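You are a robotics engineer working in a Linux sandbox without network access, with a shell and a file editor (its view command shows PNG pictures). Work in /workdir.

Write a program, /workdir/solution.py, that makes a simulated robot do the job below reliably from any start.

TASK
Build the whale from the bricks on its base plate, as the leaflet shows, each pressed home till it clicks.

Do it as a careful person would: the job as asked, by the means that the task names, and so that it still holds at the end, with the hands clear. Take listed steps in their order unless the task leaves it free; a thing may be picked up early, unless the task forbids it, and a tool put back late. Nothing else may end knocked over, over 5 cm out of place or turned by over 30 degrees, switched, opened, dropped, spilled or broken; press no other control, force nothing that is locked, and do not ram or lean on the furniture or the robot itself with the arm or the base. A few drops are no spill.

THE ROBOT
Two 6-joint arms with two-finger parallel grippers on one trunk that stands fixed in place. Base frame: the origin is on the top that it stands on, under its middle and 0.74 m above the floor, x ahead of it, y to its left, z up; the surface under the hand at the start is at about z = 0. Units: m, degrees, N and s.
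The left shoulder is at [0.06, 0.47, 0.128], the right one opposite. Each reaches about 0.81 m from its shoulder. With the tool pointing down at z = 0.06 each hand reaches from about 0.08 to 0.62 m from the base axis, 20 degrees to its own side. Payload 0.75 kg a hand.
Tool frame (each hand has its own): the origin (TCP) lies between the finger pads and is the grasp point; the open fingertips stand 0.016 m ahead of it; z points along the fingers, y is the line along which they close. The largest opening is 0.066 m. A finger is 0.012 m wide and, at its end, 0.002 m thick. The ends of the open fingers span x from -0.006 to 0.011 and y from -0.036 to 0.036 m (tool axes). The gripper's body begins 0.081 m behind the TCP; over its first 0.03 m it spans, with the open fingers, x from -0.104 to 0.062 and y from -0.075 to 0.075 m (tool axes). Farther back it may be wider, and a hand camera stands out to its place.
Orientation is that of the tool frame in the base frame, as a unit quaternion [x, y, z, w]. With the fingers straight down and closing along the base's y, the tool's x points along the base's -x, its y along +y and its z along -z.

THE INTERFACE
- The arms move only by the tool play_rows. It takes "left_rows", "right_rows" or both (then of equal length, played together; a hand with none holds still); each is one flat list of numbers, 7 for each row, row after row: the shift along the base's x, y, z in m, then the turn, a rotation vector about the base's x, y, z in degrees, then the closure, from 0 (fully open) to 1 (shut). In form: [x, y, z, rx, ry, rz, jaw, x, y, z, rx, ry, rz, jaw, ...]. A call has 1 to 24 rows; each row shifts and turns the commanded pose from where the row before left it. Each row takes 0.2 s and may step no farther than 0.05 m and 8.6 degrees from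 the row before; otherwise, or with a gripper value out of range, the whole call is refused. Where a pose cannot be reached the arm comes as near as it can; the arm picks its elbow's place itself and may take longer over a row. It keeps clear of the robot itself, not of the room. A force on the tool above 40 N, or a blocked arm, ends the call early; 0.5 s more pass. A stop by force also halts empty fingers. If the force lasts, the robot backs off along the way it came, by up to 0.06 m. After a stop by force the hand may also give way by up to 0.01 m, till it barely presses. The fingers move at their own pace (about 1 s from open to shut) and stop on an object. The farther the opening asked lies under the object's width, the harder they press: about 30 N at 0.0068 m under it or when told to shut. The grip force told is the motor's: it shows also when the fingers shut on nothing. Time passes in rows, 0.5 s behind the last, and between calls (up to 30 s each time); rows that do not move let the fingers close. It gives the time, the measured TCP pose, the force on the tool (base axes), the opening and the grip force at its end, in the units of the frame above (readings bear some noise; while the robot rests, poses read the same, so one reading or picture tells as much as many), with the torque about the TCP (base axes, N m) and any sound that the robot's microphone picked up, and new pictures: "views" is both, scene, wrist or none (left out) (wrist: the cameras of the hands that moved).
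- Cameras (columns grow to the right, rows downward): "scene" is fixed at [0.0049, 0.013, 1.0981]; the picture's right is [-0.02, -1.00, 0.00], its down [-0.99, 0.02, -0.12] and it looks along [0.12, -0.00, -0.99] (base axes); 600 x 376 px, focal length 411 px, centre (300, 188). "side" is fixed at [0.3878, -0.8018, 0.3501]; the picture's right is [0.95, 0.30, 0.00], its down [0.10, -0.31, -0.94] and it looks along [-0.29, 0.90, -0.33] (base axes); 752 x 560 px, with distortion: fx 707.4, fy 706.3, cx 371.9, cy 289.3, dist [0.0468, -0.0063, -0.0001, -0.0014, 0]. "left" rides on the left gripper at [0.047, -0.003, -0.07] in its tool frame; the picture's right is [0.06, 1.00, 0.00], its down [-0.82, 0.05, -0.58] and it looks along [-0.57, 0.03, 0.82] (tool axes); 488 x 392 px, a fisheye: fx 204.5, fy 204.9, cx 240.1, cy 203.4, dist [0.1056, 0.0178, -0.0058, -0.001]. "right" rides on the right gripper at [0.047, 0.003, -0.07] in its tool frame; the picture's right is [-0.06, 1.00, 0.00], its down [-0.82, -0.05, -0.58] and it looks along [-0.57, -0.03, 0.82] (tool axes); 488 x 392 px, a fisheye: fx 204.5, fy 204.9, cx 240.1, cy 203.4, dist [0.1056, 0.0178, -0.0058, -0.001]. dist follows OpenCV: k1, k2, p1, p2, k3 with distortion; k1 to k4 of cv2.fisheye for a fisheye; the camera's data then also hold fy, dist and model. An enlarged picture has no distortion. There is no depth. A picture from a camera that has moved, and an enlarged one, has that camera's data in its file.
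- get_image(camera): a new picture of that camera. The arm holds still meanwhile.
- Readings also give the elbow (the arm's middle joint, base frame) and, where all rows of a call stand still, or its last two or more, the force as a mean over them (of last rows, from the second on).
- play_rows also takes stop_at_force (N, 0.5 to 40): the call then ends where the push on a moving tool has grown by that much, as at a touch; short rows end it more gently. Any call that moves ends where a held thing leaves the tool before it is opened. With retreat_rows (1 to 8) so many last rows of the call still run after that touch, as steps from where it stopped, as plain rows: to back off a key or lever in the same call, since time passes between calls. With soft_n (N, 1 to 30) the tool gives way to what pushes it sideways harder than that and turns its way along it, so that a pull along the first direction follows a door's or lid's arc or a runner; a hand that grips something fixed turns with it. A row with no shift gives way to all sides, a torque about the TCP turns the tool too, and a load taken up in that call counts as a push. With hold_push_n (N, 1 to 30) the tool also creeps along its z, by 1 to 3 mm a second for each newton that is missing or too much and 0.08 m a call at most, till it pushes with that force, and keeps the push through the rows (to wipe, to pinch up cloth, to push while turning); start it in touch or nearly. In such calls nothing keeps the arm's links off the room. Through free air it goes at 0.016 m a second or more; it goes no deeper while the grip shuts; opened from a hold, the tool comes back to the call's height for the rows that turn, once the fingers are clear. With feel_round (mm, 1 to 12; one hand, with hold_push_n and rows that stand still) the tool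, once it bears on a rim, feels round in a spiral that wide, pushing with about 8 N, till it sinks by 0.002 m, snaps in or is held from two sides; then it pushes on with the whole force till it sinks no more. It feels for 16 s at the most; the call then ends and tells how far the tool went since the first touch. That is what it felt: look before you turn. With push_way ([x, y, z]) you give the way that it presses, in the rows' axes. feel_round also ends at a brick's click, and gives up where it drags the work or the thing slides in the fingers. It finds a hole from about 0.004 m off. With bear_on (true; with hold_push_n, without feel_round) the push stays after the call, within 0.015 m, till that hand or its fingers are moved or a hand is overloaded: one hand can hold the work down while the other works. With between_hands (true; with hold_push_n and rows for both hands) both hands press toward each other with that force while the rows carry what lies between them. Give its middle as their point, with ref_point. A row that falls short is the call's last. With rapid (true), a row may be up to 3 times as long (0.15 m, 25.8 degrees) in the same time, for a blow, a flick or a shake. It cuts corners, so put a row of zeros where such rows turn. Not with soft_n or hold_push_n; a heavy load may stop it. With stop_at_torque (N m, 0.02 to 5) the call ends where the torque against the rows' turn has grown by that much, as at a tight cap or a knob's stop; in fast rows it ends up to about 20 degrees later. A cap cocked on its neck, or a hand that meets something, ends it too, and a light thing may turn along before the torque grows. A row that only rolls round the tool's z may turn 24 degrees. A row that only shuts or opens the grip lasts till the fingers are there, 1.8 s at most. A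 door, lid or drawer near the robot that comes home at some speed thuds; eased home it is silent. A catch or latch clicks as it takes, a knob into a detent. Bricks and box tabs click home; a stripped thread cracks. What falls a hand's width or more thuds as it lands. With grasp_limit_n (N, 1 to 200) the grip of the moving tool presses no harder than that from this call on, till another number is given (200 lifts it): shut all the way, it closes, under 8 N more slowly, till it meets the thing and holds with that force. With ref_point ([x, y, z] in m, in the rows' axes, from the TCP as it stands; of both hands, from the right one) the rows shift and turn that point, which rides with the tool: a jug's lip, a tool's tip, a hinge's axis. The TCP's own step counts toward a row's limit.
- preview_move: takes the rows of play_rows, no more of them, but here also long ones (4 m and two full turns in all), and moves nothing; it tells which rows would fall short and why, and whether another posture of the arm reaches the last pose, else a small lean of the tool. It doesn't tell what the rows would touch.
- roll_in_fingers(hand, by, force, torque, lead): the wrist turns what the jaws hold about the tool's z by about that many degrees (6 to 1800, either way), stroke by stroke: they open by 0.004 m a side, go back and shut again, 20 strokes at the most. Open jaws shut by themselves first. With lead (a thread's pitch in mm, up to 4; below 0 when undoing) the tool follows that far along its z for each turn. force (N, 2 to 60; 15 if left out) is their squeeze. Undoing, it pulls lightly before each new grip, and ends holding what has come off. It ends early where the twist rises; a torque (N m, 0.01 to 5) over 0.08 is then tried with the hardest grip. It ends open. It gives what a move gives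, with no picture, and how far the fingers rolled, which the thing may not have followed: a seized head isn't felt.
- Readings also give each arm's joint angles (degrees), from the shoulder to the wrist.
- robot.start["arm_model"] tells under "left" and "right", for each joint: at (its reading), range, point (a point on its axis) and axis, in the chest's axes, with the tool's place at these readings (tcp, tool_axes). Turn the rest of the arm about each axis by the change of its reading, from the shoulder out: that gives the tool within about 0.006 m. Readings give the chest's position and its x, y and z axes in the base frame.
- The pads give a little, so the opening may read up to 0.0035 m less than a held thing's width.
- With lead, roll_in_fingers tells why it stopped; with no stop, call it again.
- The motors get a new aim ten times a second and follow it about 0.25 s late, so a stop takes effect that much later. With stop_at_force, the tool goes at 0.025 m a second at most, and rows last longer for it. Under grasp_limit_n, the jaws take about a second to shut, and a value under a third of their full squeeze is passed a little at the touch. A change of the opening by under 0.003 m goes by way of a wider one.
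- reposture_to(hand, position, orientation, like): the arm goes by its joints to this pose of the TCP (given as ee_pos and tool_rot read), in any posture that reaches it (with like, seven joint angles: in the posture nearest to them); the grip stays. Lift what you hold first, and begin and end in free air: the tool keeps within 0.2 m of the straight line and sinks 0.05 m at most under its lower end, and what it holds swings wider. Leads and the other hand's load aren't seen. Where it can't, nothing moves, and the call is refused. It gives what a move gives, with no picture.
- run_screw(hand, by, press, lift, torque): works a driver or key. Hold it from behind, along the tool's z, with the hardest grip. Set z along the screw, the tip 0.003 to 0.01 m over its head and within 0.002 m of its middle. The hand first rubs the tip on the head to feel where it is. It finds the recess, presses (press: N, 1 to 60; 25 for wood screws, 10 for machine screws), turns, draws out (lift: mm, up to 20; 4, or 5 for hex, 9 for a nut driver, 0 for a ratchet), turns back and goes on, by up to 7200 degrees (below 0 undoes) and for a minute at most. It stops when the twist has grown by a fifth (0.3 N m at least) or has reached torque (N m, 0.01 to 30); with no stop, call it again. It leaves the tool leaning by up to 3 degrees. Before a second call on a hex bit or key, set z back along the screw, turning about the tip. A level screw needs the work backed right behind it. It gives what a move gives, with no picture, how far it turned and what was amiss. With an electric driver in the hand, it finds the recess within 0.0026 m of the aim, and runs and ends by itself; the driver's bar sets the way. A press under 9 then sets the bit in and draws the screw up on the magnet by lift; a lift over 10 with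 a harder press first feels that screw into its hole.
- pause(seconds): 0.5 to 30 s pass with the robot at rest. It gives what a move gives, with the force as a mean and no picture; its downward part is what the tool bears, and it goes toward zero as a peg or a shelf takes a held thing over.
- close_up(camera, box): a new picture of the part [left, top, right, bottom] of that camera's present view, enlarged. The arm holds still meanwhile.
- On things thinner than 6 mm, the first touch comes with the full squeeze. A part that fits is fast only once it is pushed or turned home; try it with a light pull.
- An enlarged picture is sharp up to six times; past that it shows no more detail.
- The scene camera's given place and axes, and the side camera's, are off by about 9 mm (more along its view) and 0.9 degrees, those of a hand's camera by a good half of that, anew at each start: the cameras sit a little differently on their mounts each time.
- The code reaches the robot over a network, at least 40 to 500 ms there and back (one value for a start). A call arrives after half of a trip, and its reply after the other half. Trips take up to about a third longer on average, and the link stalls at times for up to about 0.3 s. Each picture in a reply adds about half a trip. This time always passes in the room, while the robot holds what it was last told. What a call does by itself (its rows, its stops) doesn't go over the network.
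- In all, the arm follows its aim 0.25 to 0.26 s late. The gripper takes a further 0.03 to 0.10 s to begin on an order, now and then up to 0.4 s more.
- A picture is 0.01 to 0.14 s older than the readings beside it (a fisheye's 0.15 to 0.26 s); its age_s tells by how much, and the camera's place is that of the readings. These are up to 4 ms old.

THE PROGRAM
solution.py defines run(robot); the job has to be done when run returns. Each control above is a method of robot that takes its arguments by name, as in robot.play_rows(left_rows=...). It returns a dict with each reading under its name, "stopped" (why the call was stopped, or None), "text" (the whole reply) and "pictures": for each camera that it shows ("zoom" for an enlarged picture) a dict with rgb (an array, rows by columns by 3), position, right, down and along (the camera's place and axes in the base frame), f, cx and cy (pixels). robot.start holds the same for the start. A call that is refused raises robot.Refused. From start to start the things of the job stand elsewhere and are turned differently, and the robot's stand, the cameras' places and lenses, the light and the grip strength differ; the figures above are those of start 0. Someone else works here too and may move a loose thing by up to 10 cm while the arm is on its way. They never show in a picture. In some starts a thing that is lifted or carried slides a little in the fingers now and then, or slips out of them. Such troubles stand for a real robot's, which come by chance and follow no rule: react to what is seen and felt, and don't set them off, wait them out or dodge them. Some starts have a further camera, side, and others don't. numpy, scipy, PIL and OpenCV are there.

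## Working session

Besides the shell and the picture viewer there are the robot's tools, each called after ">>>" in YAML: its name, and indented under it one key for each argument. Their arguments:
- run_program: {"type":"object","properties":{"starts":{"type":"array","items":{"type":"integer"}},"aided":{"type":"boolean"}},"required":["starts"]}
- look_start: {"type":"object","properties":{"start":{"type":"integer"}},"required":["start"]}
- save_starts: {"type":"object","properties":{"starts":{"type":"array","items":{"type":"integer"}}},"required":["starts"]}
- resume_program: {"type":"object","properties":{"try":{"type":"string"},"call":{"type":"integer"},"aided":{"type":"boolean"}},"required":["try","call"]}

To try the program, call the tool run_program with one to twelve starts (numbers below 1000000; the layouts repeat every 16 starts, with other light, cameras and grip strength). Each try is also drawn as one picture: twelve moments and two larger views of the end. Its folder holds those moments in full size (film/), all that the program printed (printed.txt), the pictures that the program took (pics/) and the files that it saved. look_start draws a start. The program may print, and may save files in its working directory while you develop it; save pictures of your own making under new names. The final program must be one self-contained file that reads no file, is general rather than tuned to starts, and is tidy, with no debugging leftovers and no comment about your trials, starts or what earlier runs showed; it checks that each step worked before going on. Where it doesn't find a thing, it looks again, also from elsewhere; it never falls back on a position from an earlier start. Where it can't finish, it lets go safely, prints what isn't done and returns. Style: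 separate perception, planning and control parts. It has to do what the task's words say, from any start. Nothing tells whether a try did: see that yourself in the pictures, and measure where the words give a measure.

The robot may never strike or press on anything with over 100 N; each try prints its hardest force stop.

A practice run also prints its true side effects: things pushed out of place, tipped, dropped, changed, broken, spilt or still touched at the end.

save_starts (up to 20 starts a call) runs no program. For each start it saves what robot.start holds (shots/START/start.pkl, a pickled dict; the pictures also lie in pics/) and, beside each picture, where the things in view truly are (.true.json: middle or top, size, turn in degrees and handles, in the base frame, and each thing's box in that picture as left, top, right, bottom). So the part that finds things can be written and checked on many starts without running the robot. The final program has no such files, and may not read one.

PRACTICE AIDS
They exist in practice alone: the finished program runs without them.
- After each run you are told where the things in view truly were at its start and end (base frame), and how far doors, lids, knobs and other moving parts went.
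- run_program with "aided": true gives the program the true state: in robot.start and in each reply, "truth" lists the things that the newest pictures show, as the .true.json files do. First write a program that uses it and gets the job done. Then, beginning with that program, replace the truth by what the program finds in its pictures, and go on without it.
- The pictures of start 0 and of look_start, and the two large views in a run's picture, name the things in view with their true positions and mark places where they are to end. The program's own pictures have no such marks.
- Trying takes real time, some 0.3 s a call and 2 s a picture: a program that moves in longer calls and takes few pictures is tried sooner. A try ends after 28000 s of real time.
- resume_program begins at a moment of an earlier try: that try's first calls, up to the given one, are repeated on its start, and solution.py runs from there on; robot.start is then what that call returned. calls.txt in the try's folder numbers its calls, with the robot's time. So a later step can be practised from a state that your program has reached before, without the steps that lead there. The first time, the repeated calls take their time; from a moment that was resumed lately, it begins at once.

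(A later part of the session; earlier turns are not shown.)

>>> run_program:
  starts: [2]

```text
start 2: the program ran to its end; ended at 46 s after 68 calls; force stops 0; side effects: none; picture: runs/005_start2/film.png
truly, at the start (base frame, m): light green base plate middle [0.304, 0.008, 0.013], turned 174.0 degrees; white two-by-four brick middle [0.121, 0.157, 0.012], turned 130.0 degrees; white two-by-three brick middle [0.358, 0.122, 0.02], turned 169.0 degrees; grey two-by-six building plate middle [0.14, -0.087, 0.005], turned -146.0 degrees; red two-by-two building plate middle [0.18, 0.003, 0.005], turned -161.0 degrees; blue two-by-four building plate middle [0.364, 0.479, 0.005], turned 8.0 degrees; blue two-by-four brick middle [0.092, -0.245, 0.012], turned -120.0 degrees; blue two-by-two sloped brick middle [0.169, 0.373, 0.012], turned -115.0 degrees; blue two-by-two brick middle [0.317, -0.313, 0.02], turned 30.0 degrees; grey two-by-four building plate middle [0.268, 0.155, 0.013], turned -155.0 degrees; blue two-by-two sloped brick middle [0.405, 0.371, 0.02], turned -152.0 degrees; light blue round brick middle [0.414, 0.186, 0.02], turned -172.0 degrees; white round plate middle [0.405, -0.291, 0.013], turned 135.0 degrees; building board middle [0.335, 0.02, 0.007], turned -90.0 degrees; whale leaflet middle [0.599, 0.012, 0.133], turned -92.0 degrees
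truly, at the end (base frame, m): light green base plate middle [0.304, 0.008, 0.013], turned 174.0 degrees; white two-by-four brick middle [0.121, 0.157, 0.012], turned 130.0 degrees; white two-by-three brick middle [0.358, 0.122, 0.02], turned 169.0 degrees; grey two-by-six building plate middle [0.14, -0.087, 0.005], turned -146.0 degrees; red two-by-two building plate middle [0.18, 0.003, 0.005], turned -161.0 degrees; blue two-by-four building plate middle [0.364, 0.479, 0.005], turned 8.0 degrees; blue two-by-four brick middle [0.092, -0.245, 0.012], turned -120.0 degrees; blue two-by-two sloped brick middle [0.169, 0.373, 0.012], turned -115.0 degrees; blue two-by-two brick middle [0.317, -0.313, 0.02], turned 30.0 degrees; grey two-by-four building plate middle [0.268, 0.155, 0.013], turned -155.0 degrees; blue two-by-two sloped brick middle [0.405, 0.371, 0.02], turned -152.0 degrees; light blue round brick middle [0.414, 0.186, 0.02], turned -172.0 degrees; white round plate middle [0.405, -0.291, 0.013], turned 135.0 degrees; building board middle [0.335, 0.02, 0.007], turned -90.0 degrees; whale leaflet middle [0.599, 0.012, 0.133], turned -92.0 degrees
 [-3.8  3.3  2.8] [-0.2 -0.3 -0.1] F [-3.7, 7.0, -0.7] w 0.0658 None
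11.4 cmd [302.  10.  70.] err [-2.6  3.1  2.8] [-0.2 -0.3 -0.1] F [-0.9, 0.4, 0.8] w 0.0658 None
12.4 cmd [301.  10.  70.] err [-1.5  3.   2.7] [-0.2 -0.3  0. ] F [0.3, -1.4, 2.0] w 0.0658 None
13.4 cmd [300.  10.  70.] err [-0.5  2.9  2.6] [-0.3 -0.3  0. ] F [1.0, -1.2, 1.7] w 0.0658 None
14.3 cmd [300.  11.  70.] err [-0.7  2.4  1.5] [-0.2 -0.3  0. ] F [2.7, -4.6, 1.2] w 0.0658 None
15.3 cmd [300.  12.  70.] err [-1.1  2.5 -0.5] [ 0.  -0.3  0. ] F [3.0, -5.6, 0.4] w 0.0658 None
16.3 cmd [300.  13.  70.] err [-2.   2.8 -2.8] [ 0.2 -0.1  0. ] F [4.5, -8.0, 0.8] w 0.0658 None
17.3 cmd [300.  14.  70.] err [-2.5  2.5 -4.1] [ 0.2 -0.1  0. ] F [3.9, -8.7, 0.6] w 0.0658 None
18.3 cmd [300.  13.  70.] err [-2.6  3.8 -4.2] [0.5 0.  0. ] F [0.8, -1.7, -0.9] w 0.0658 None
19.2 cmd [300.  12.  70.] err [-2.7  5.2 -4.1] [0.5 0.  0. ] F [-2.0, 3.6, -3.1] w 0.0658 None
20.2 cmd [300.  11.  70.] err [-2.7  6.1 -3.9] [0.5 0.  0. ] F [-2.0, 5.2, -2.8] w 0.0658 None
21.2 cmd [300.  10.  70.] err [-2.2  6.1 -1.9] [ 0.3 -0.1  0. ] F [-3.1, 7.1, -1.6] w 0.0658 None
22.2 cmd [300.  10.  71.] err [-2.1  5.6 -1.7] [ 0.3 -0.1 -0.1] F [-3.5, 7.9, -1.6] w 0.0658 None
23.1 cmd [300.  10.  72.] err [-2.1  5.5 -2.3] [ 0.2 -0.1 -0.1] F [-1.6, 4.0, -0.9] w 0.0658 None
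24.1 cmd [300.  10.  73.] err [-2.3  5.9 -3.2] [ 0.5  0.  -0.1] F [-1.8, 5.6, -2.3] w 0.0658 None
25.1 cmd [300.  10.  74.] err [-2.3  5.7 -2.9] [ 0.5  0.  -0.1] F [-3.4, 6.0, -2.3] w 0.0658 None
26.1 cmd [300.  10.  73.] err [-2.2  5.5 -1.7] [ 0.5 -0.1 -0.1] F [-3.3, 6.2, -1.5] w 0.0658 None
27.1 cmd [300.  10.  72.] err [-1.7  4.7 -0.7] [ 0.2 -0.2 -0.1] F [0.2, 1.0, 0.5] w 0.0658 None
28.0 cmd [300.  10.  71.] err [-1.7  4.6  0.3] [ 0.1 -0.2 -0.1] F [-0.3, 0.2, -0.3] w 0.0658 None
29.0 cmd [300.  10.  70.] err [-1.3  3.9  1.4] [-0.1 -0.3 -0.1] F [1.3, -2.0, 1.0] w 0.0658 None
31.4 cmd [300.  10.  70.] err [-0.1  6.4  1.8] [ 1.4 -0.8 -0.3] F [-4.4, 10.0, -0.5] w 0.0658 None
33.8 cmd [300.  10.  70.] err [-0.6  5.6  2.3] [ 2.6 -0.1 -8. ] F [-2.1, 6.0, 0.0] w 0.0658 None
37.6 cmd [300.  10.  70.] err [-3.3  2.7 -7.6] [ 0.7  0.1 -7.5] F [3.0, -4.7, -2.1] w 0.0658 None
39.9 cmd [300.  10.  70.] err [-4.2  4.5 -4.5] [ 0.5  1.7 -7.5] F [-1.2, 0.3, -1.9] w 0.0658 None
42.3 cmd [300.  10.  70.] err [-3.6  4.2  1.6] [ 1.   2.2 -7.5] F [-5.1, 9.4, -1.0] w 0.0658 None
46.2 cmd [300.  10.  70.] err [ 0.7  4.9 -7.6] [ 0.6  0.3 -7.9] F [5.7, -10.0, 0.6] w 0.0658 None
```

```bash
cd /workdir; head -12 runs/005_start2/printed.txt; ls runs/005_start2/pics | head -12; python3 -c "
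import cv2,numpy as np,pickle
L=pickle.load(open('runs/005_start2/log.pkl','rb'))
ims=[]
for k in (0,1):
    a=L[k][3]['pictures']['left']['rgb']; z=L[k][2]['pictures']['zoom']; print({k:(v if k!='rgb' else v.shape) for k,v in z.items()})
    a=np.pad(a,((0,488-392),(0,0),(0,0)))
    ims.append(np.hstack([a,z['rgb']]))
cv2.imwrite('v/l.png',np.vstack(ims)[:,:,::-1])
print(L[-6][3]['text'])
"
```

```text
1.3 cmd [ 300. -400.  250.] err [ 2.2 -2.2  2.2] [ 0.   0.  -0.1] F [5.3, -0.4, 3.3] w 0.066 None
2.5 cmd [300.  10. 120.] err [-1.4  1.6 -4.3] [ 0.7  0.2 -0.1] F [5.7, -9.4, 0.8] w 0.0658 None
3.7 cmd [300.  10.  70.] err [-0.9  2.6  6.6] [-0.6 -0.6  0. ] F [1.4, -1.9, 2.5] w 0.0658 None
4.7 cmd [300.  10.  70.] err [-1.   2.6  5.6] [-0.6 -0.6  0. ] F [-0.3, -0.4, 1.9] w 0.0658 None
5.5 cmd [300.  10.  70.] err [-1.1  2.6  5.4] [-0.6 -0.6  0. ] F [-0.2, 0.3, 2.5] w 0.0658 None
6.5 cmd [301.  10.  70.] err [-2.1  2.7  5.2] [-0.6 -0.5  0. ] F [-1.3, 2.1, 2.5] w 0.0658 None
7.5 cmd [302.  10.  70.] err [-2.9  2.8  3.2] [-0.3 -0.5  0. ] F [-3.3, 6.7, -0.2] w 0.0658 None
8.5 cmd [303.  10.  70.] err [-4.   3.1  3.2] [-0.3 -0.5  0. ] F [-3.7, 6.9, -0.3] w 0.0658 None
9.4 cmd [304.  10.  70.] err [-5.   3.4  2.8] [-0.1 -0.3 -0.1] F [-5.9, 8.3, -0.5] w 0.0658 None
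10.4 cmd [303.  10.  70.] err [-3.8  3.3  2.8] [-0.2 -0.3 -0.1] F [-3.7, 7.0, -0.7] w 0.0658 None
11.4 cmd [302.  10.  70.] err [-2.6  3.1  2.8] [-0.2 -0.3 -0.1] F [-0.9, 0.4, 0.8] w 0.0658 None
12.4 cmd [301.  10.  70.] err [-1.5  3.   2.7] [-0.2 -0.3  0. ] F [0.3, -1.4, 2.0] w 0.0658 None
000_left.json
000_left.png
000_right.json
000_right.png
000_scene.json
000_scene.png
000_side.json
000_side.png
002_left.json
002_left.png
003_zoom.json
003_zoom.png
{'position': array([0.252 , 0.0082, 0.1848]), 'right': array([-0.0574,  0.9983,  0.0111]), 'down': array([0.818 , 0.0407, 0.5738]), 'along': array([ 0.5723,  0.042 , -0.819 ]), 'f': 330.9, 'cx': 244.1, 'cy': 320.2, 'age_s': 0.251, 'rgb': (488, 488, 3)}
{'position': array([0.2517, 0.0103, 0.1459]), 'right': array([-0.0592,  0.9982, -0.0131]), 'down': array([0.8107, 0.0558, 0.5829]), 'along': array([ 0.5826,  0.0239, -0.8124]), 'f': 330.9, 'cx': 244.1, 'cy': 320.2, 'age_s': 0.25, 'rgb': (488, 488, 3)}
clock: 31.4
left_ee_pos: [0.2999, 0.0164, 0.0718]
left_tool_rot: [-0.498, 0.867, 0.007, 0.012]
left_force: [-4.4, 10.0, -0.5]
left_moment: [-0.1, 0.03, -0.02]
left_grip_width: 0.0658
left_gripper_force: 0.0
left_joint angles: [62.7, 35.7, 0.0, 66.9, -1.4, 78.3, 122.7]
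left_elbow: [0.1635, 0.2733, 0.3347]
right_ee_pos: [0.2999, -0.4013, 0.2512]
right_tool_rot: [0.0, 1.0, 0.0, 0.001]
right_force: [1.9, -0.4, 0.4]
right_moment: [0.04, -0.01, 0.07]
right_grip_width: 0.066
right_gripper_force: 0.0
right_joint angles: [16.0, -20.6, 0.0, 106.6, 0.0, 94.0, 16.0]
right_elbow: [0.0135, -0.4841, 0.4295]
left joints allow a turn about the tool's z of: [290.0, -50.0]
chest position: [0.0001, -0.0001, 0.128]
chest axes: [[1.0, 0.0, 0.0], [0.0, 1.0, 0.0], [0.0, 0.0, 1.0]]
```

View /workdir/v/l.png

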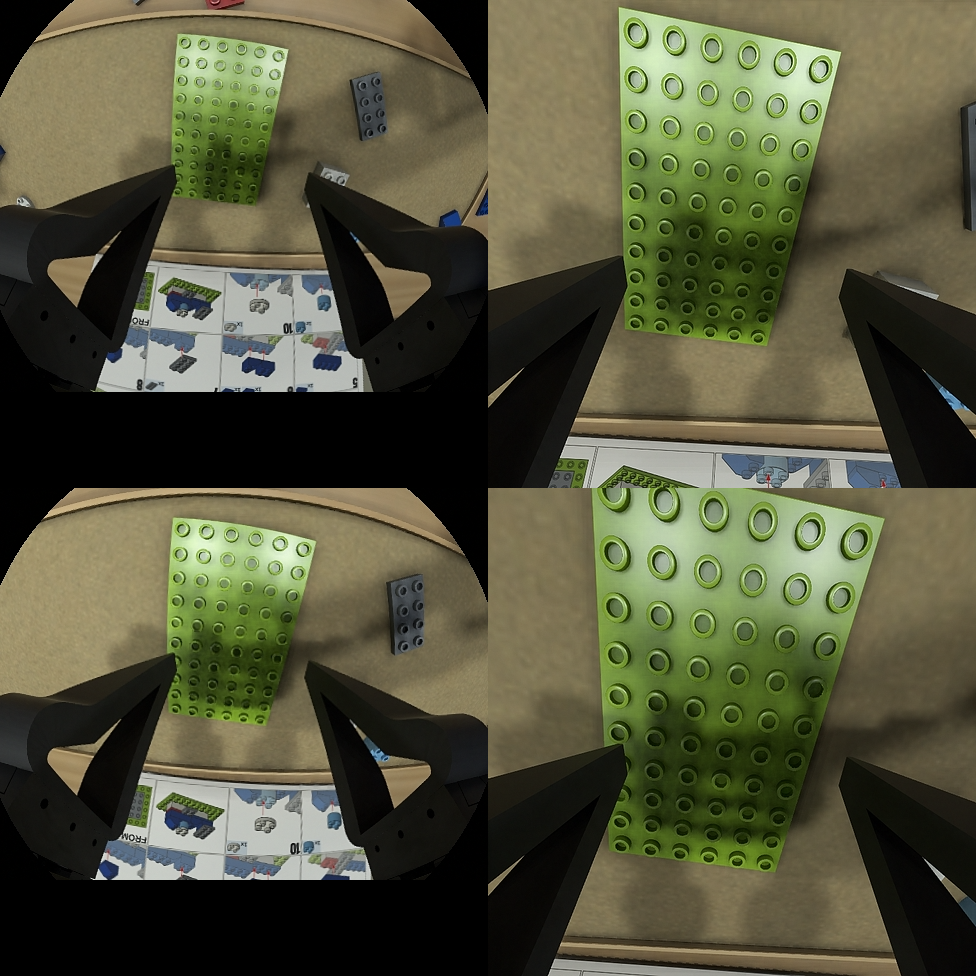

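```bash
cd /workdir; cat > kin0.py <<'EOF'
import numpy as np
from scipy.spatial.transform import Rotation as Rot
J=[0,1,3,4,5,6]
class Kin:
    def __init__(s,start,side):
        m=start['arm_model'][side]
        s.q0=np.radians(np.array(m['at'])[J]); s.pt=np.array(m['point'])[J]+start['chest position']; s.ax=np.array(m['axis'])[J]
        s.ax/=np.linalg.norm(s.ax,axis=1)[:,None]
        s.p0=np.array(m['tcp'])+start['chest position']; s.R0=Rot.from_matrix(np.array(m['tool_axes']).T).as_matrix()
        s.rng=np.radians(np.array(m['range'])[J])
    def fk(s,q):
        R=np.eye(3);t=np.zeros(3);A=[];P=[]
        for k in range(6):
            A.append(R@s.ax[k]);P.append(R@s.pt[k]+t)
            r=Rot.from_rotvec(s.ax[k]*(q[k]-s.q0[k])).as_matrix()
            t=t+R@(s.pt[k]-r@s.pt[k]);R=R@r
        p=R@s.p0+t;A=np.array(A)
        return p,R@s.R0,np.vstack([np.cross(A,p-np.array(P)).T,A.T])
    def ik(s,p,R,q):
        q=q.copy()
        for i in range(30):
            pp,RR,Jm=s.fk(q)
            e=np.r_[p-pp,Rot.from_matrix(R@RR.T).as_rotvec()]
            q+=np.linalg.solve(Jm.T@Jm+1e-6*np.eye(6),Jm.T@e)
            if np.abs(e).max()<1e-7:break
        return q
EOF
python3 - <<'EOF'
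import pickle,numpy as np
from kin0 import *
np.set_printoptions(linewidth=200,suppress=True,precision=2)
st=pickle.load(open('shots/2/start.pkl','rb'));K=Kin(st,'left')
L=pickle.load(open('runs/005_start2/log.pkl','rb'))
for cp,cq,z,r in L[:28]:
    q=np.radians(np.array(r['left_joint angles'])[J]);p,R,Jm=K.fk(q)
    pm=np.array(r['left_ee_pos']);Rm=Rot.from_quat(r['left_tool_rot']).as_matrix()
    qm=K.ik(pm,Rm,q);qc=K.ik(cp,Rot.from_quat(cq).as_matrix(),q)
    tau=Jm.T@np.r_[r['left_force'],r['left_moment']]
    print((p-pm)*1e3,np.degrees(q),'qc',np.degrees(qc),'qc-q',np.degrees(qc-qm),'tau',tau)
EOF
```

```text
[ 0.48  0.22 -0.13] [62.5 34.8 60.  -0.1 85.9 62.4] qc [62.45 34.63 59.45  0.04 85.94 62.41] qc-q [-0.1  -0.19 -0.5   0.11 -0.03  0.01] tau [-0.28 -0.5  -2.65 -0.1  -2.14 -0.08]
[-0.01 -0.1   0.18] [62.5 34.8 67.5 -0.2 76.9 62.5] qc [62.45 36.35 66.1   0.04 77.57 62.4 ] qc-q [-0.05  1.52 -1.39  0.25  0.64 -0.1 ] tau [-0.17 -1.34 -1.28 -0.07 -0.4  -0.02]
[ 0.31 -0.33  0.48] [62.5 34.9 67.5 -0.2 76.8 62.5] qc [62.45 36.35 66.1   0.04 77.57 62.4 ] qc-q [-0.07  1.48 -1.56  0.25  0.85 -0.12] tau [ 0.01 -1.18 -0.56  0.03  0.15  0.01]
[ 0.1  -0.02  0.17] [62.5 34.9 67.6 -0.2 76.8 62.5] qc [62.35 36.45 65.91  0.04 77.65 62.3 ] qc-q [-0.12  1.56 -1.73  0.15  0.89 -0.15] tau [ 0.05 -1.15 -0.07  0.03  0.5   0.04]
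[-0.23  0.13 -0.53] [62.5 35.2 67.6 -0.2 76.8 62.5] qc [62.25 36.55 65.73  0.04 77.73 62.2 ] qc-q [-0.24  1.41 -1.86  0.25  0.97 -0.29] tau [-0.19  0.42  1.95 -0.    1.39  0.1 ]
[-0.29  0.14 -0.54] [62.5 35.2 67.6 -0.2 76.9 62.4] qc [62.16 36.66 65.54  0.04 77.81 62.11] qc-q [-0.33  1.58 -2.17  0.25  1.1  -0.38] tau [-0.05  0.48  2.06  0.03  1.46  0.09]
[ 0.51  0.24 -0.52] [62.4 35.3 67.5 -0.2 77.  62.4] qc [62.06 36.76 65.36  0.04 77.9  62.01] qc-q [-0.41  1.53 -2.15  0.26  0.89 -0.35] tau [0.61 0.87 2.88 0.28 2.06 0.09]
[ 0.31  0.34 -0.52] [62.4 35.3 67.5 -0.2 77.  62.4] qc [62.16 36.66 65.54  0.04 77.81 62.11] qc-q [-0.28  1.46 -2.03  0.2   0.93 -0.21] tau [-0.06  0.8   2.31  0.    1.58  0.07]
[ 0.49 -0.18 -0.01] [62.4 35.3 67.4 -0.2 76.9 62.4] qc [62.25 36.55 65.73  0.04 77.73 62.2 ] qc-q [-0.17  1.3  -1.74  0.2   0.81 -0.1 ] tau [ 0.33 -0.29  0.05  0.13  0.24 -0.01]
[ 0.39 -0.08  0.09] [62.4 35.3 67.4 -0.2 76.9 62.4] qc [62.35 36.45 65.91  0.04 77.65 62.3 ] qc-q [-0.07  1.16 -1.52  0.2   0.72 -0.11] tau [ 0.27 -1.01 -0.86  0.07 -0.18 -0.07]
[0.39 0.02 0.19] [62.4 35.3 67.4 -0.2 76.9 62.4] qc [62.45 36.35 66.1   0.04 77.57 62.4 ] qc-q [ 0.04  1.11 -1.45  0.15  0.8   0.01] tau [-0.09 -0.9  -0.84 -0.05 -0.24 -0.08]
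[ 0.48 -0.27  0.27] [62.4 35.3 67.6 -0.2 76.7 62.4] qc [62.4  36.15 66.45  0.04 77.42 62.35] qc-q [-0.02  0.89 -1.29  0.2   0.75 -0.07] tau [-0.1  -0.81 -1.67 -0.05 -0.96 -0.03]
[ 0.18 -0.02  0.22] [62.4 35.3 68.  -0.2 76.6 62.4] qc [62.35 35.95 66.8   0.04 77.27 62.3 ] qc-q [-0.1   0.69 -1.32  0.31  0.79 -0.17] tau [-0.02 -0.49 -1.73  0.   -1.18 -0.01]
[ 0.31  0.15 -0.02] [62.4 35.3 68.5 -0.2 76.4 62.4] qc [62.29 35.76 67.14  0.04 77.12 62.25] qc-q [-0.13  0.48 -1.4   0.21  0.77 -0.18] tau [-0.17 -0.86 -2.61 -0.1  -1.72  0.03]
[ 0.47  0.09 -0.24] [62.4 35.3 68.8 -0.2 76.2 62.4] qc [62.24 35.56 67.49  0.04 76.97 62.19] qc-q [-0.2   0.4  -1.52  0.21  0.96 -0.25] tau [ 0.27 -0.76 -2.63  0.1  -1.76  0.03]
[ 0.41  0.1  -0.14] [62.4 35.3 68.8 -0.2 76.3 62.4] qc [62.29 35.76 67.14  0.04 77.12 62.25] qc-q [-0.14  0.47 -1.65  0.22  0.78 -0.19] tau [ 0.07  0.25 -0.34  0.01 -0.47 -0.03]
[ 0.35  0.01 -0.24] [62.4 35.3 68.8 -0.2 76.4 62.4] qc [62.35 35.95 66.8   0.04 77.27 62.3 ] qc-q [-0.08  0.76 -2.14  0.22  0.98 -0.13] tau [ 0.07  1.76  1.94  0.03  0.73 -0.02]
[ 0.35  0.11 -0.44] [62.4 35.3 68.8 -0.2 76.4 62.4] qc [62.4  36.15 66.45  0.04 77.42 62.35] qc-q [-0.03  0.94 -2.43  0.22  1.08 -0.09] tau [-0.3   1.71  2.26 -0.14  1.04 -0.03]
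[ 0.4   0.04 -0.41] [62.4 35.3 68.4 -0.2 76.6 62.4] qc [62.45 36.35 66.1   0.04 77.57 62.4 ] qc-q [-0.    1.12 -2.36  0.27  0.98 -0.07] tau [-0.28  1.17  2.44 -0.09  1.43  0.  ]
[ 0.42  0.33 -0.59] [62.4 35.3 68.2 -0.2 76.8 62.4] qc [62.45 36.3  65.99  0.04 77.73 62.4 ] qc-q [-0.02  1.03 -2.15  0.27  0.87  0.03] tau [-0.23  1.24  2.7  -0.12  1.63 -0.06]
[ 0.64  0.01 -0.48] [62.4 35.3 68.1 -0.2 76.8 62.4] qc [62.45 36.25 65.88  0.04 77.89 62.4 ] qc-q [-0.    1.06 -2.32  0.21  1.11  0.06] tau [-0.22  0.58  1.29 -0.05  0.73 -0.01]
[ 0.51  0.23 -0.58] [62.4 35.3 68.1 -0.2 77.  62.4] qc [62.45 36.2  65.77  0.04 78.05 62.4 ] qc-q [-0.01  0.92 -2.25  0.22  0.92  0.06] tau [-0.51  1.46  2.17 -0.23  1.1  -0.01]
[ 0.68  0.11 -0.35] [62.4 35.3 67.8 -0.2 77.3 62.4] qc [62.45 36.15 65.66  0.04 78.21 62.4 ] qc-q [-0.02  0.9  -2.16  0.22  0.85  0.05] tau [ 0.15  1.49  2.43  0.04  1.29 -0.04]
[ 0.58  0.31 -0.55] [62.4 35.3 67.8 -0.2 77.3 62.4] qc [62.45 36.2  65.77  0.04 78.05 62.4 ] qc-q [-0.06  0.95 -2.01  0.32  0.71 -0.01] tau [ 0.08  1.14  2.29 -0.01  1.37 -0.06]
[-0.17 -0.34 -0.05] [62.5 35.3 67.7 -0.2 77.1 62.4] qc [62.45 36.25 65.88  0.04 77.89 62.4 ] qc-q [-0.05  0.99 -1.88  0.32  0.79 -0.  ] tau [-0.25 -0.11  0.16 -0.15  0.26 -0.08]
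[-0.17 -0.24 -0.05] [62.5 35.3 67.7 -0.2 77.1 62.4] qc [62.45 36.3  65.99  0.04 77.73 62.4 ] qc-q [-0.03  1.09 -1.87  0.26  0.78  0.03] tau [ 0.13  0.28  0.28  0.04  0.17 -0.04]
[ 0.07 -0.78 -0.14] [62.5 35.3 67.7 -0.2 76.7 62.4] qc [62.45 36.35 66.1   0.04 77.57 62.4 ] qc-q [-0.03  1.17 -1.79  0.26  0.88  0.03] tau [-0.1  -0.56 -0.84 -0.03 -0.39 -0.02]
[-0.15 -0.12  0.02] [ 62.7  35.7  66.9  -1.4  78.3 122.7] qc [ 62.45  36.33  66.12   0.04  77.52 122.4 ] qc-q [-0.2   0.69 -0.88  1.37 -0.67 -0.24] tau [-0.38  0.79  2.96 -0.05  2.1  -0.02]
```

```bash
cd /workdir; cat kin0.py > solution.py; cat >> solution.py <<'EOF'
import cv2, pickle
np.set_printoptions(linewidth=200,suppress=True,precision=2)
def down(yaw): return Rot.from_euler('z',yaw,degrees=True)*Rot.from_quat([0,1,0,0])
LOG=[]
class Arm:
    def __init__(s,robot,side):
        s.K=Kin(robot.start,side)
        s.robot=robot;s.side=side;s.take(robot.start);s.cp=s.p.copy();s.cR=s.R;s.jaw=0
    def take(s,r):
        s.r=r;s.p=np.array(r[s.side+'_ee_pos']);s.R=Rot.from_quat(r[s.side+'_tool_rot'])
        s.q=s.K.ik(s.p,s.R.as_matrix(),np.radians(np.array(r[s.side+'_joint angles'])[J]))
    def go(s,p,R=None,jaw=None,step=0.04,hold=0,**kw):
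        R=s.cR if R is None else R
        if jaw is not None: s.jaw=jaw
        d=np.array(p)-s.cp; w=(R*s.cR.inv()).as_rotvec(degrees=True)
        n=max(1,int(np.ceil(max(np.linalg.norm(d)/step,np.linalg.norm(w)/8))))
        row=[float(x) for x in list(d/n)+list(w/n)+[s.jaw]]
        r=s.robot.play_rows(**{s.side+'_rows':row*n+[0,0,0,0,0,0,s.jaw]*hold},**kw)
        s.cp=np.array(p,float);s.cR=R;s.take(r);s.show();return r
    def show(s):
        r=s.r
        qc=s.K.ik(s.cp,s.cR.as_matrix(),s.q)
        print(r['clock'],'cmd',np.round(s.cp*1e3,1),'err',np.round((s.p-s.cp)*1e3,1),'qc-q',np.degrees(qc-s.q),'F',r[s.side+'_force'],r['stopped'] or '')
EOF
cp solution.py base0.py; cat >> solution.py <<'EOF'
def run(robot):
    a=Arm(robot,'left'); b=Arm(robot,'right')
    print(robot.preview_move(left_rows=[0,0,-0.05,0,0,0,0])['text'])
    print(robot.preview_move(left_rows=[0.3,-0.3,-0.05,0,0,0,0])['text'])
    for k in range(3):
        a.go([0.30,0.01,0.12],down(0))
        a.go([0.30,0.01,0.07])
    for k in range(3):
        a.take(robot.pause(seconds=2));a.show()
    for k in range(2):
        a.go([0.30,0.01,0.12],step=0.005,hold=3)
        a.go([0.30,0.01,0.07],step=0.005,hold=3)
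    for k in range(2):
        a.go([0.30,0.31,0.07]); a.go([0.30,0.01,0.07])
    for k in range(3):
        a.go([0.30,0.01,0.07],hold=5)
EOF
```

```text
(no output)
```

>>> run_program:
  starts: [2]

```text
start 2: the program ran to its end; ended at 42 s after 22 calls; force stops 0; side effects: none; picture: runs/006_start2/film.png
truly, at the start (base frame, m): light green base plate middle [0.304, 0.008, 0.013], turned 174.0 degrees; white two-by-four brick middle [0.121, 0.157, 0.012], turned 130.0 degrees; white two-by-three brick middle [0.358, 0.122, 0.02], turned 169.0 degrees; grey two-by-six building plate middle [0.14, -0.087, 0.005], turned -146.0 degrees; red two-by-two building plate middle [0.18, 0.003, 0.005], turned -161.0 degrees; blue two-by-four building plate middle [0.364, 0.479, 0.005], turned 8.0 degrees; blue two-by-four brick middle [0.092, -0.245, 0.012], turned -120.0 degrees; blue two-by-two sloped brick middle [0.169, 0.373, 0.012], turned -115.0 degrees; blue two-by-two brick middle [0.317, -0.313, 0.02], turned 30.0 degrees; grey two-by-four building plate middle [0.268, 0.155, 0.013], turned -155.0 degrees; blue two-by-two sloped brick middle [0.405, 0.371, 0.02], turned -152.0 degrees; light blue round brick middle [0.414, 0.186, 0.02], turned -172.0 degrees; white round plate middle [0.405, -0.291, 0.013], turned 135.0 degrees; building board middle [0.335, 0.02, 0.007], turned -90.0 degrees; whale leaflet middle [0.599, 0.012, 0.133], turned -92.0 degrees
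truly, at the end (base frame, m): light green base plate middle [0.304, 0.008, 0.013], turned 174.0 degrees; white two-by-four brick middle [0.121, 0.157, 0.012], turned 130.0 degrees; white two-by-three brick middle [0.358, 0.122, 0.02], turned 169.0 degrees; grey two-by-six building plate middle [0.14, -0.087, 0.005], turned -146.0 degrees; red two-by-two building plate middle [0.18, 0.003, 0.005], turned -161.0 degrees; blue two-by-four building plate middle [0.364, 0.479, 0.005], turned 8.0 degrees; blue two-by-four brick middle [0.092, -0.245, 0.012], turned -120.0 degrees; blue two-by-two sloped brick middle [0.169, 0.373, 0.012], turned -115.0 degrees; blue two-by-two brick middle [0.317, -0.313, 0.02], turned 30.0 degrees; grey two-by-four building plate middle [0.268, 0.155, 0.013], turned -155.0 degrees; blue two-by-two sloped brick middle [0.405, 0.371, 0.02], turned -152.0 degrees; light blue round brick middle [0.414, 0.186, 0.02], turned -172.0 degrees; white round plate middle [0.405, -0.291, 0.013], turned 135.0 degrees; building board middle [0.335, 0.02, 0.007], turned -90.0 degrees; whale leaflet middle [0.599, 0.012, 0.133], turned -92.0 degrees
every row is in reach
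left hand would fall short: row 1 (row 1: the arm is stretched; short by 0.408 m and 0.0 degrees; no clear posture reaches the last pose from here)
1.6 cmd [300.  10. 120.] err [-0.9  0.7 -3.4] qc-q [-0.13 -0.16 -0.38  0.21  0.13 -0.04] F [5.3, -8.2, 1.4] 
2.6 cmd [300.  10.  70.] err [-0.9  2.   7.3] qc-q [-0.08  1.44 -1.11  0.25  0.44 -0.13] F [1.0, -1.4, 3.1] 
3.6 cmd [300.  10. 120.] err [ -2.6   4.1 -12.7] qc-q [-0.11 -0.24 -2.04  0.18  0.94 -0.02] F [-0.3, 0.1, -3.5] 
4.6 cmd [300.  10.  70.] err [-0.8  1.8  7.1] qc-q [-0.04  1.34 -0.97  0.15  0.36 -0.07] F [0.2, -1.3, 2.8] 
5.6 cmd [300.  10. 120.] err [ -2.6   3.9 -12.4] qc-q [-0.12 -0.27 -1.92  0.18  0.86 -0.03] F [0.0, -1.1, -4.2] 
6.7 cmd [300.  10.  70.] err [-1.1  2.5  6.2] qc-q [-0.06  1.39 -1.23  0.2   0.46 -0.1 ] F [1.4, -1.6, 2.0] 
9.3 cmd [300.  10.  70.] err [-0.8  2.4  5.3] qc-q [-0.03  1.29 -1.24  0.2   0.57 -0.07] F [0.2, -1.0, 3.2] 
11.9 cmd [300.  10.  70.] err [-0.9  2.6  4.8] qc-q [-0.03  1.32 -1.38  0.2   0.69 -0.07] F [0.6, 0.1, 1.8] 
14.5 cmd [300.  10.  70.] err [-1.  3.  4.] qc-q [-0.04  1.29 -1.49  0.25  0.72 -0.1 ] F [-0.4, 0.4, 1.9] 
17.7 cmd [300.  10. 120.] err [ -2.7   4.5 -12.2] qc-q [-0.12 -0.21 -1.98  0.23  0.76 -0.03] F [0.0, -0.4, -5.1] 
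20.9 cmd [300.  10.  70.] err [-0.6  2.   6.3] qc-q [-0.01  1.32 -1.1   0.15  0.5  -0.04] F [0.2, -1.4, 2.6] 
24.1 cmd [300.  10. 120.] err [ -2.2   3.8 -11.1] qc-q [-0.09 -0.3  -1.61  0.18  0.59  0.01] F [-0.3, -0.2, -3.6] 
27.3 cmd [300.  10.  70.] err [-0.8  1.9  5.6] qc-q [-0.06  1.21 -1.04  0.2   0.45 -0.1 ] F [0.1, -2.7, 2.8] 
29.5 cmd [300. 310.  70.] err [-1.2  1.2  6.6] qc-q [ 0.38  1.12  0.22 -0.52 -1.19  0.65] F [5.0, -2.4, -0.3] 
31.8 cmd [300.  10.  70.] err [-3.4  7.   2.2] qc-q [ 0.01  1.93 -2.98  0.05  1.19  0.22] F [-3.3, 9.4, -0.6] 
34.0 cmd [300. 310.  70.] err [-1.8  0.5  6.2] qc-q [ 0.19  1.1   0.16 -0.52 -1.1   0.47] F [4.3, -3.3, -0.8] 
36.2 cmd [300.  10.  70.] err [-2.9  6.4  1.6] qc-q [ 0.02  1.74 -2.75  0.05  1.17  0.24] F [-4.4, 8.4, -1.5] 
38.0 cmd [300.  10.  70.] err [-2.1  4.6  2.1] qc-q [ 0.01  1.34 -1.95  0.05  0.77  0.23] F [-5.1, 9.3, -1.2] 
39.8 cmd [300.  10.  70.] err [-2.   4.4  2.2] qc-q [ 0.01  1.3  -1.85  0.05  0.71  0.23] F [-3.9, 7.5, 0.8] 
41.6 cmd [300.  10.  70.] err [-1.9  4.2  2.2] qc-q [-0.03  1.29 -1.84  0.15  0.76  0.17] F [-3.6, 7.9, -0.4]
```

```bash
cd /workdir; head -8 $(ls -d runs/* | tail -1)/printed.txt
```

```text
every row is in reach
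left hand would fall short: row 1 (row 1: the arm is stretched; short by 0.408 m and 0.0 degrees; no clear posture reaches the last pose from here)
1.6 cmd [300.  10. 120.] err [-0.9  0.7 -3.4] qc-q [-0.13 -0.16 -0.38  0.21  0.13 -0.04] F [5.3, -8.2, 1.4] 
2.6 cmd [300.  10.  70.] err [-0.9  2.   7.3] qc-q [-0.08  1.44 -1.11  0.25  0.44 -0.13] F [1.0, -1.4, 3.1] 
3.6 cmd [300.  10. 120.] err [ -2.6   4.1 -12.7] qc-q [-0.11 -0.24 -2.04  0.18  0.94 -0.02] F [-0.3, 0.1, -3.5] 
4.6 cmd [300.  10.  70.] err [-0.8  1.8  7.1] qc-q [-0.04  1.34 -0.97  0.15  0.36 -0.07] F [0.2, -1.3, 2.8] 
5.6 cmd [300.  10. 120.] err [ -2.6   3.9 -12.4] qc-q [-0.12 -0.27 -1.92  0.18  0.86 -0.03] F [0.0, -1.1, -4.2] 
6.7 cmd [300.  10.  70.] err [-1.1  2.5  6.2] qc-q [-0.06  1.39 -1.23  0.2   0.46 -0.1 ] F [1.4, -1.6, 2.0] 
```

```bash
cd /workdir; cat base0.py > solution.py; cat >> solution.py <<'EOF'
def fish(c,P):
    d=np.asarray(P,float)-c['position'];x,y,z=d@c['right'],d@c['down'],d@c['along']
    r=np.hypot(x,y);t=np.arctan2(r,z);k=c['dist'];td=t*(1+k[0]*t**2+k[1]*t**4+k[2]*t**6+k[3]*t**8)
    return np.array([c['cx']+c['f']*td*x/r,c['cy']+c['fy']*td*y/r])
def run(robot):
    A={'left':Arm(robot,'left'),'right':Arm(robot,'right')}
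    for a in A.values(): a.show=lambda:None
    A['left'].go([0.3,0.5,0.2],down(0));r=A['right'].go([0.3,-0.5,0.2],down(0),views='scene')
    T=r['truth']
    for side in A:
        a=A[side];sg=1 if side=='left' else -1
        for t in T:
            c=np.array(t['centre'])
            if 'board' in t['name'] or 'leaflet' in t['name']: continue
            if c[1]*sg<0 : continue
            yaw=(t['yaw']+90)%180-90
            a.go([a.cp[0],a.cp[1],0.11]);a.go([c[0],c[1],0.11],down(yaw))
            for h,hw in ((0.075,75),(0.045,90)):
                r=a.go([c[0],c[1],t['foot_top_z'][1]+h-0.015],views='wrist')
                p=fish(r['pictures'][side],c)
                z=robot.close_up(camera=side,box=[int(p[0]-hw),int(max(0,p[1]-hw)),int(p[0]+hw),int(max(0,p[1]-hw)+2*hw)])
                LOG.append((side,t,r,z['pictures']['zoom']))
        a.go([a.cp[0],a.cp[1],0.15]);a.go([0.3,0.5*sg,0.2],down(0))
    pickle.dump(LOG,open('log.pkl','wb'))
EOF
```

```text
(no output)
```

>>> run_program:
  starts: [2,4]
  aided: true

```text
start 2: the program ran to its end; ended at 81 s after 84 calls; force stops 0; side effects: none; picture: runs/007_start2/film.png
truly, at the start (base frame, m): light green base plate middle [0.304, 0.008, 0.013], turned 174.0 degrees; white two-by-four brick middle [0.121, 0.157, 0.012], turned 130.0 degrees; white two-by-three brick middle [0.358, 0.122, 0.02], turned 169.0 degrees; grey two-by-six building plate middle [0.14, -0.087, 0.005], turned -146.0 degrees; red two-by-two building plate middle [0.18, 0.003, 0.005], turned -161.0 degrees; blue two-by-four building plate middle [0.364, 0.479, 0.005], turned 8.0 degrees; blue two-by-four brick middle [0.092, -0.245, 0.012], turned -120.0 degrees; blue two-by-two sloped brick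 middle [0.169, 0.373, 0.012], turned -115.0 degrees; blue two-by-two brick middle [0.317, -0.313, 0.02], turned 30.0 degrees; grey two-by-four building plate middle [0.268, 0.155, 0.013], turned -155.0 degrees; blue two-by-two sloped brick middle [0.405, 0.371, 0.02], turned -152.0 degrees; light blue round brick middle [0.414, 0.186, 0.02], turned -172.0 degrees; white round plate middle [0.405, -0.291, 0.013], turned 135.0 degrees; building board middle [0.335, 0.02, 0.007], turned -90.0 degrees; whale leaflet middle [0.599, 0.012, 0.133], turned -92.0 degrees
truly, at the end (base frame, m): light green base plate middle [0.304, 0.008, 0.013], turned 174.0 degrees; white two-by-four brick middle [0.121, 0.157, 0.012], turned 130.0 degrees; white two-by-three brick middle [0.358, 0.122, 0.02], turned 169.0 degrees; grey two-by-six building plate middle [0.14, -0.087, 0.005], turned -146.0 degrees; red two-by-two building plate middle [0.18, 0.003, 0.005], turned -161.0 degrees; blue two-by-four building plate middle [0.364, 0.479, 0.005], turned 8.0 degrees; blue two-by-four brick middle [0.092, -0.245, 0.012], turned -120.0 degrees; blue two-by-two sloped brick middle [0.169, 0.373, 0.012], turned -115.0 degrees; blue two-by-two brick middle [0.317, -0.313, 0.02], turned 30.0 degrees; grey two-by-four building plate middle [0.268, 0.155, 0.013], turned -155.0 degrees; blue two-by-two sloped brick middle [0.405, 0.371, 0.02], turned -152.0 degrees; light blue round brick middle [0.414, 0.186, 0.02], turned -172.0 degrees; white round plate middle [0.405, -0.291, 0.013], turned 135.0 degrees

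start 4: the program ran to its end; ended at 119 s after 84 calls; force stops 0; side effects: none; picture: runs/007_start4/film.png
truly, at the start (base frame, m): light green base plate middle [0.228, -0.015, 0.013], turned 100.0 degrees; white two-by-four brick middle [0.329, 0.316, 0.02], turned -124.0 degrees; white two-by-three brick middle [0.229, 0.295, 0.02], turned -163.0 degrees; grey two-by-six building plate middle [0.364, 0.001, 0.013], turned 100.0 degrees; red two-by-two building plate middle [0.223, -0.335, 0.013], turned -36.0 degrees; blue two-by-four building plate middle [0.012, 0.188, 0.005], turned 126.0 degrees; blue two-by-four brick middle [0.274, -0.185, 0.02], turned -120.0 degrees; blue two-by-two sloped brick middle [0.268, 0.496, 0.012], turned -74.0 degrees; blue two-by-two brick middle [0.199, -0.14, 0.02], turned -24.0 degrees; grey two-by-four building plate middle [0.382, 0.163, 0.013], turned 123.0 degrees; blue two-by-two sloped brick middle [0.109, 0.084, 0.012], turned 69.0 degrees; light blue round brick middle [0.291, 0.114, 0.02], turned 33.0 degrees; white round plate middle [0.106, -0.079, 0.005], turned 54.0 degrees; building board middle [0.289, 0.003, 0.007], turned -90.0 degrees; whale leaflet middle [0.54, 0.043, 0.133], turned -90.0 degrees
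truly, at the end (base frame, m): light green base plate middle [0.228, -0.015, 0.013], turned 100.0 degrees; white two-by-four brick middle [0.329, 0.316, 0.02], turned -124.0 degrees; white two-by-three brick middle [0.229, 0.295, 0.02], turned -163.0 degrees; grey two-by-six building plate middle [0.364, 0.001, 0.013], turned 100.0 degrees; red two-by-two building plate middle [0.223, -0.335, 0.013], turned -36.0 degrees; blue two-by-four building plate middle [0.012, 0.188, 0.005], turned 126.0 degrees; blue two-by-four brick middle [0.274, -0.185, 0.02], turned -120.0 degrees; blue two-by-two sloped brick middle [0.268, 0.496, 0.012], turned -74.0 degrees; blue two-by-two brick middle [0.199, -0.14, 0.02], turned -24.0 degrees; grey two-by-four building plate middle [0.382, 0.163, 0.013], turned 123.0 degrees; blue two-by-two sloped brick middle [0.113, 0.155, 0.012], turned 75.0 degrees; light blue round brick middle [0.291, 0.114, 0.02], turned 33.0 degrees; white round plate middle [0.106, -0.079, 0.005], turned 54.0 degrees
```

```bash
cd /workdir; python3 -c "
import cv2,numpy as np,pickle
L=pickle.load(open('runs/007_start2/log.pkl','rb'))
ims=[cv2.resize(l[3]['rgb'],(400,400),interpolation=cv2.INTER_AREA) for l in L[1::2] if 'base' not in l[1]['name']]
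cv2.imwrite('v/l.png',np.vstack([np.hstack(ims[i*4:i*4+4]) for i in range(3)])[:,:,::-1])
"
```

```text
(no output)
```

View /workdir/v/l.png

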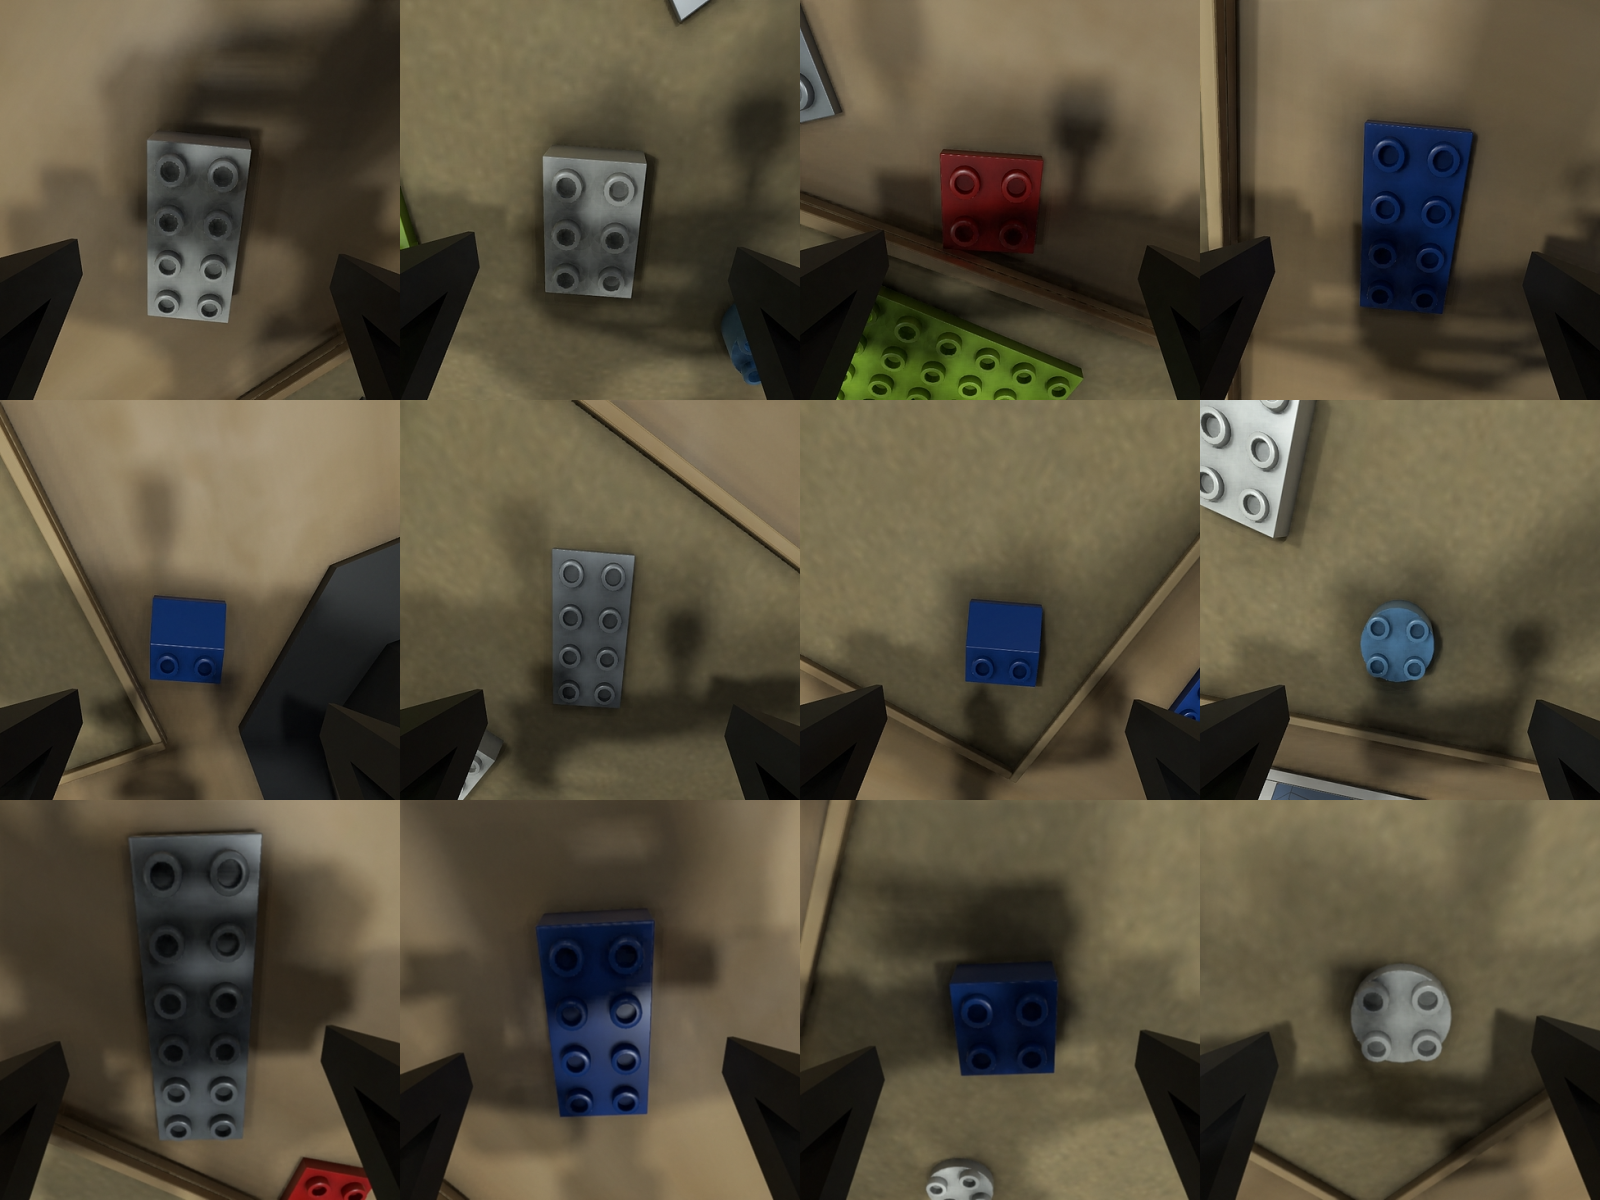

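```bash
cd /workdir; python3 -c "
import cv2,numpy as np,pickle
L=pickle.load(open('runs/007_start2/log.pkl','rb'))+pickle.load(open('runs/007_start4/log.pkl','rb'))
def g(i,y,x): 
    im=L[i][3]['rgb'][y:y+160,x:x+160].astype(float); im=(im/im.max())**0.7*255
    return cv2.resize(im.astype(np.uint8),(400,400),interpolation=cv2.INTER_CUBIC)
print([(i,l[1]['name'][:22]) for i,l in enumerate(L)][1::2])
ims=[g(1,100,160),g(5,170,160),g(7,170,160),g(17,220,160),g(11,220,160),g(37,200,160)]
cv2.imwrite('v/l.png',np.vstack([np.hstack(ims[i*3:i*3+3]) for i in range(2)])[:,:,::-1])
"
```

```text
[(1, 'light green base plate'), (3, 'white two-by-four bric'), (5, 'white two-by-three bri'), (7, 'red two-by-two buildin'), (9, 'blue two-by-four build'), (11, 'blue two-by-two sloped'), (13, 'grey two-by-four build'), (15, 'blue two-by-two sloped'), (17, 'light blue round brick'), (19, 'grey two-by-six buildi'), (21, 'blue two-by-four brick'), (23, 'blue two-by-two brick'), (25, 'white round plate'), (27, 'white two-by-four bric'), (29, 'white two-by-three bri'), (31, 'grey two-by-six buildi'), (33, 'blue two-by-four build'), (35, 'blue two-by-two sloped'), (37, 'grey two-by-four build'), (39, 'blue two-by-two sloped'), (41, 'light blue round brick'), (43, 'light green base plate'), (45, 'red two-by-two buildin'), (47, 'blue two-by-four brick'), (49, 'blue two-by-two brick'), (51, 'white round plate')]
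```

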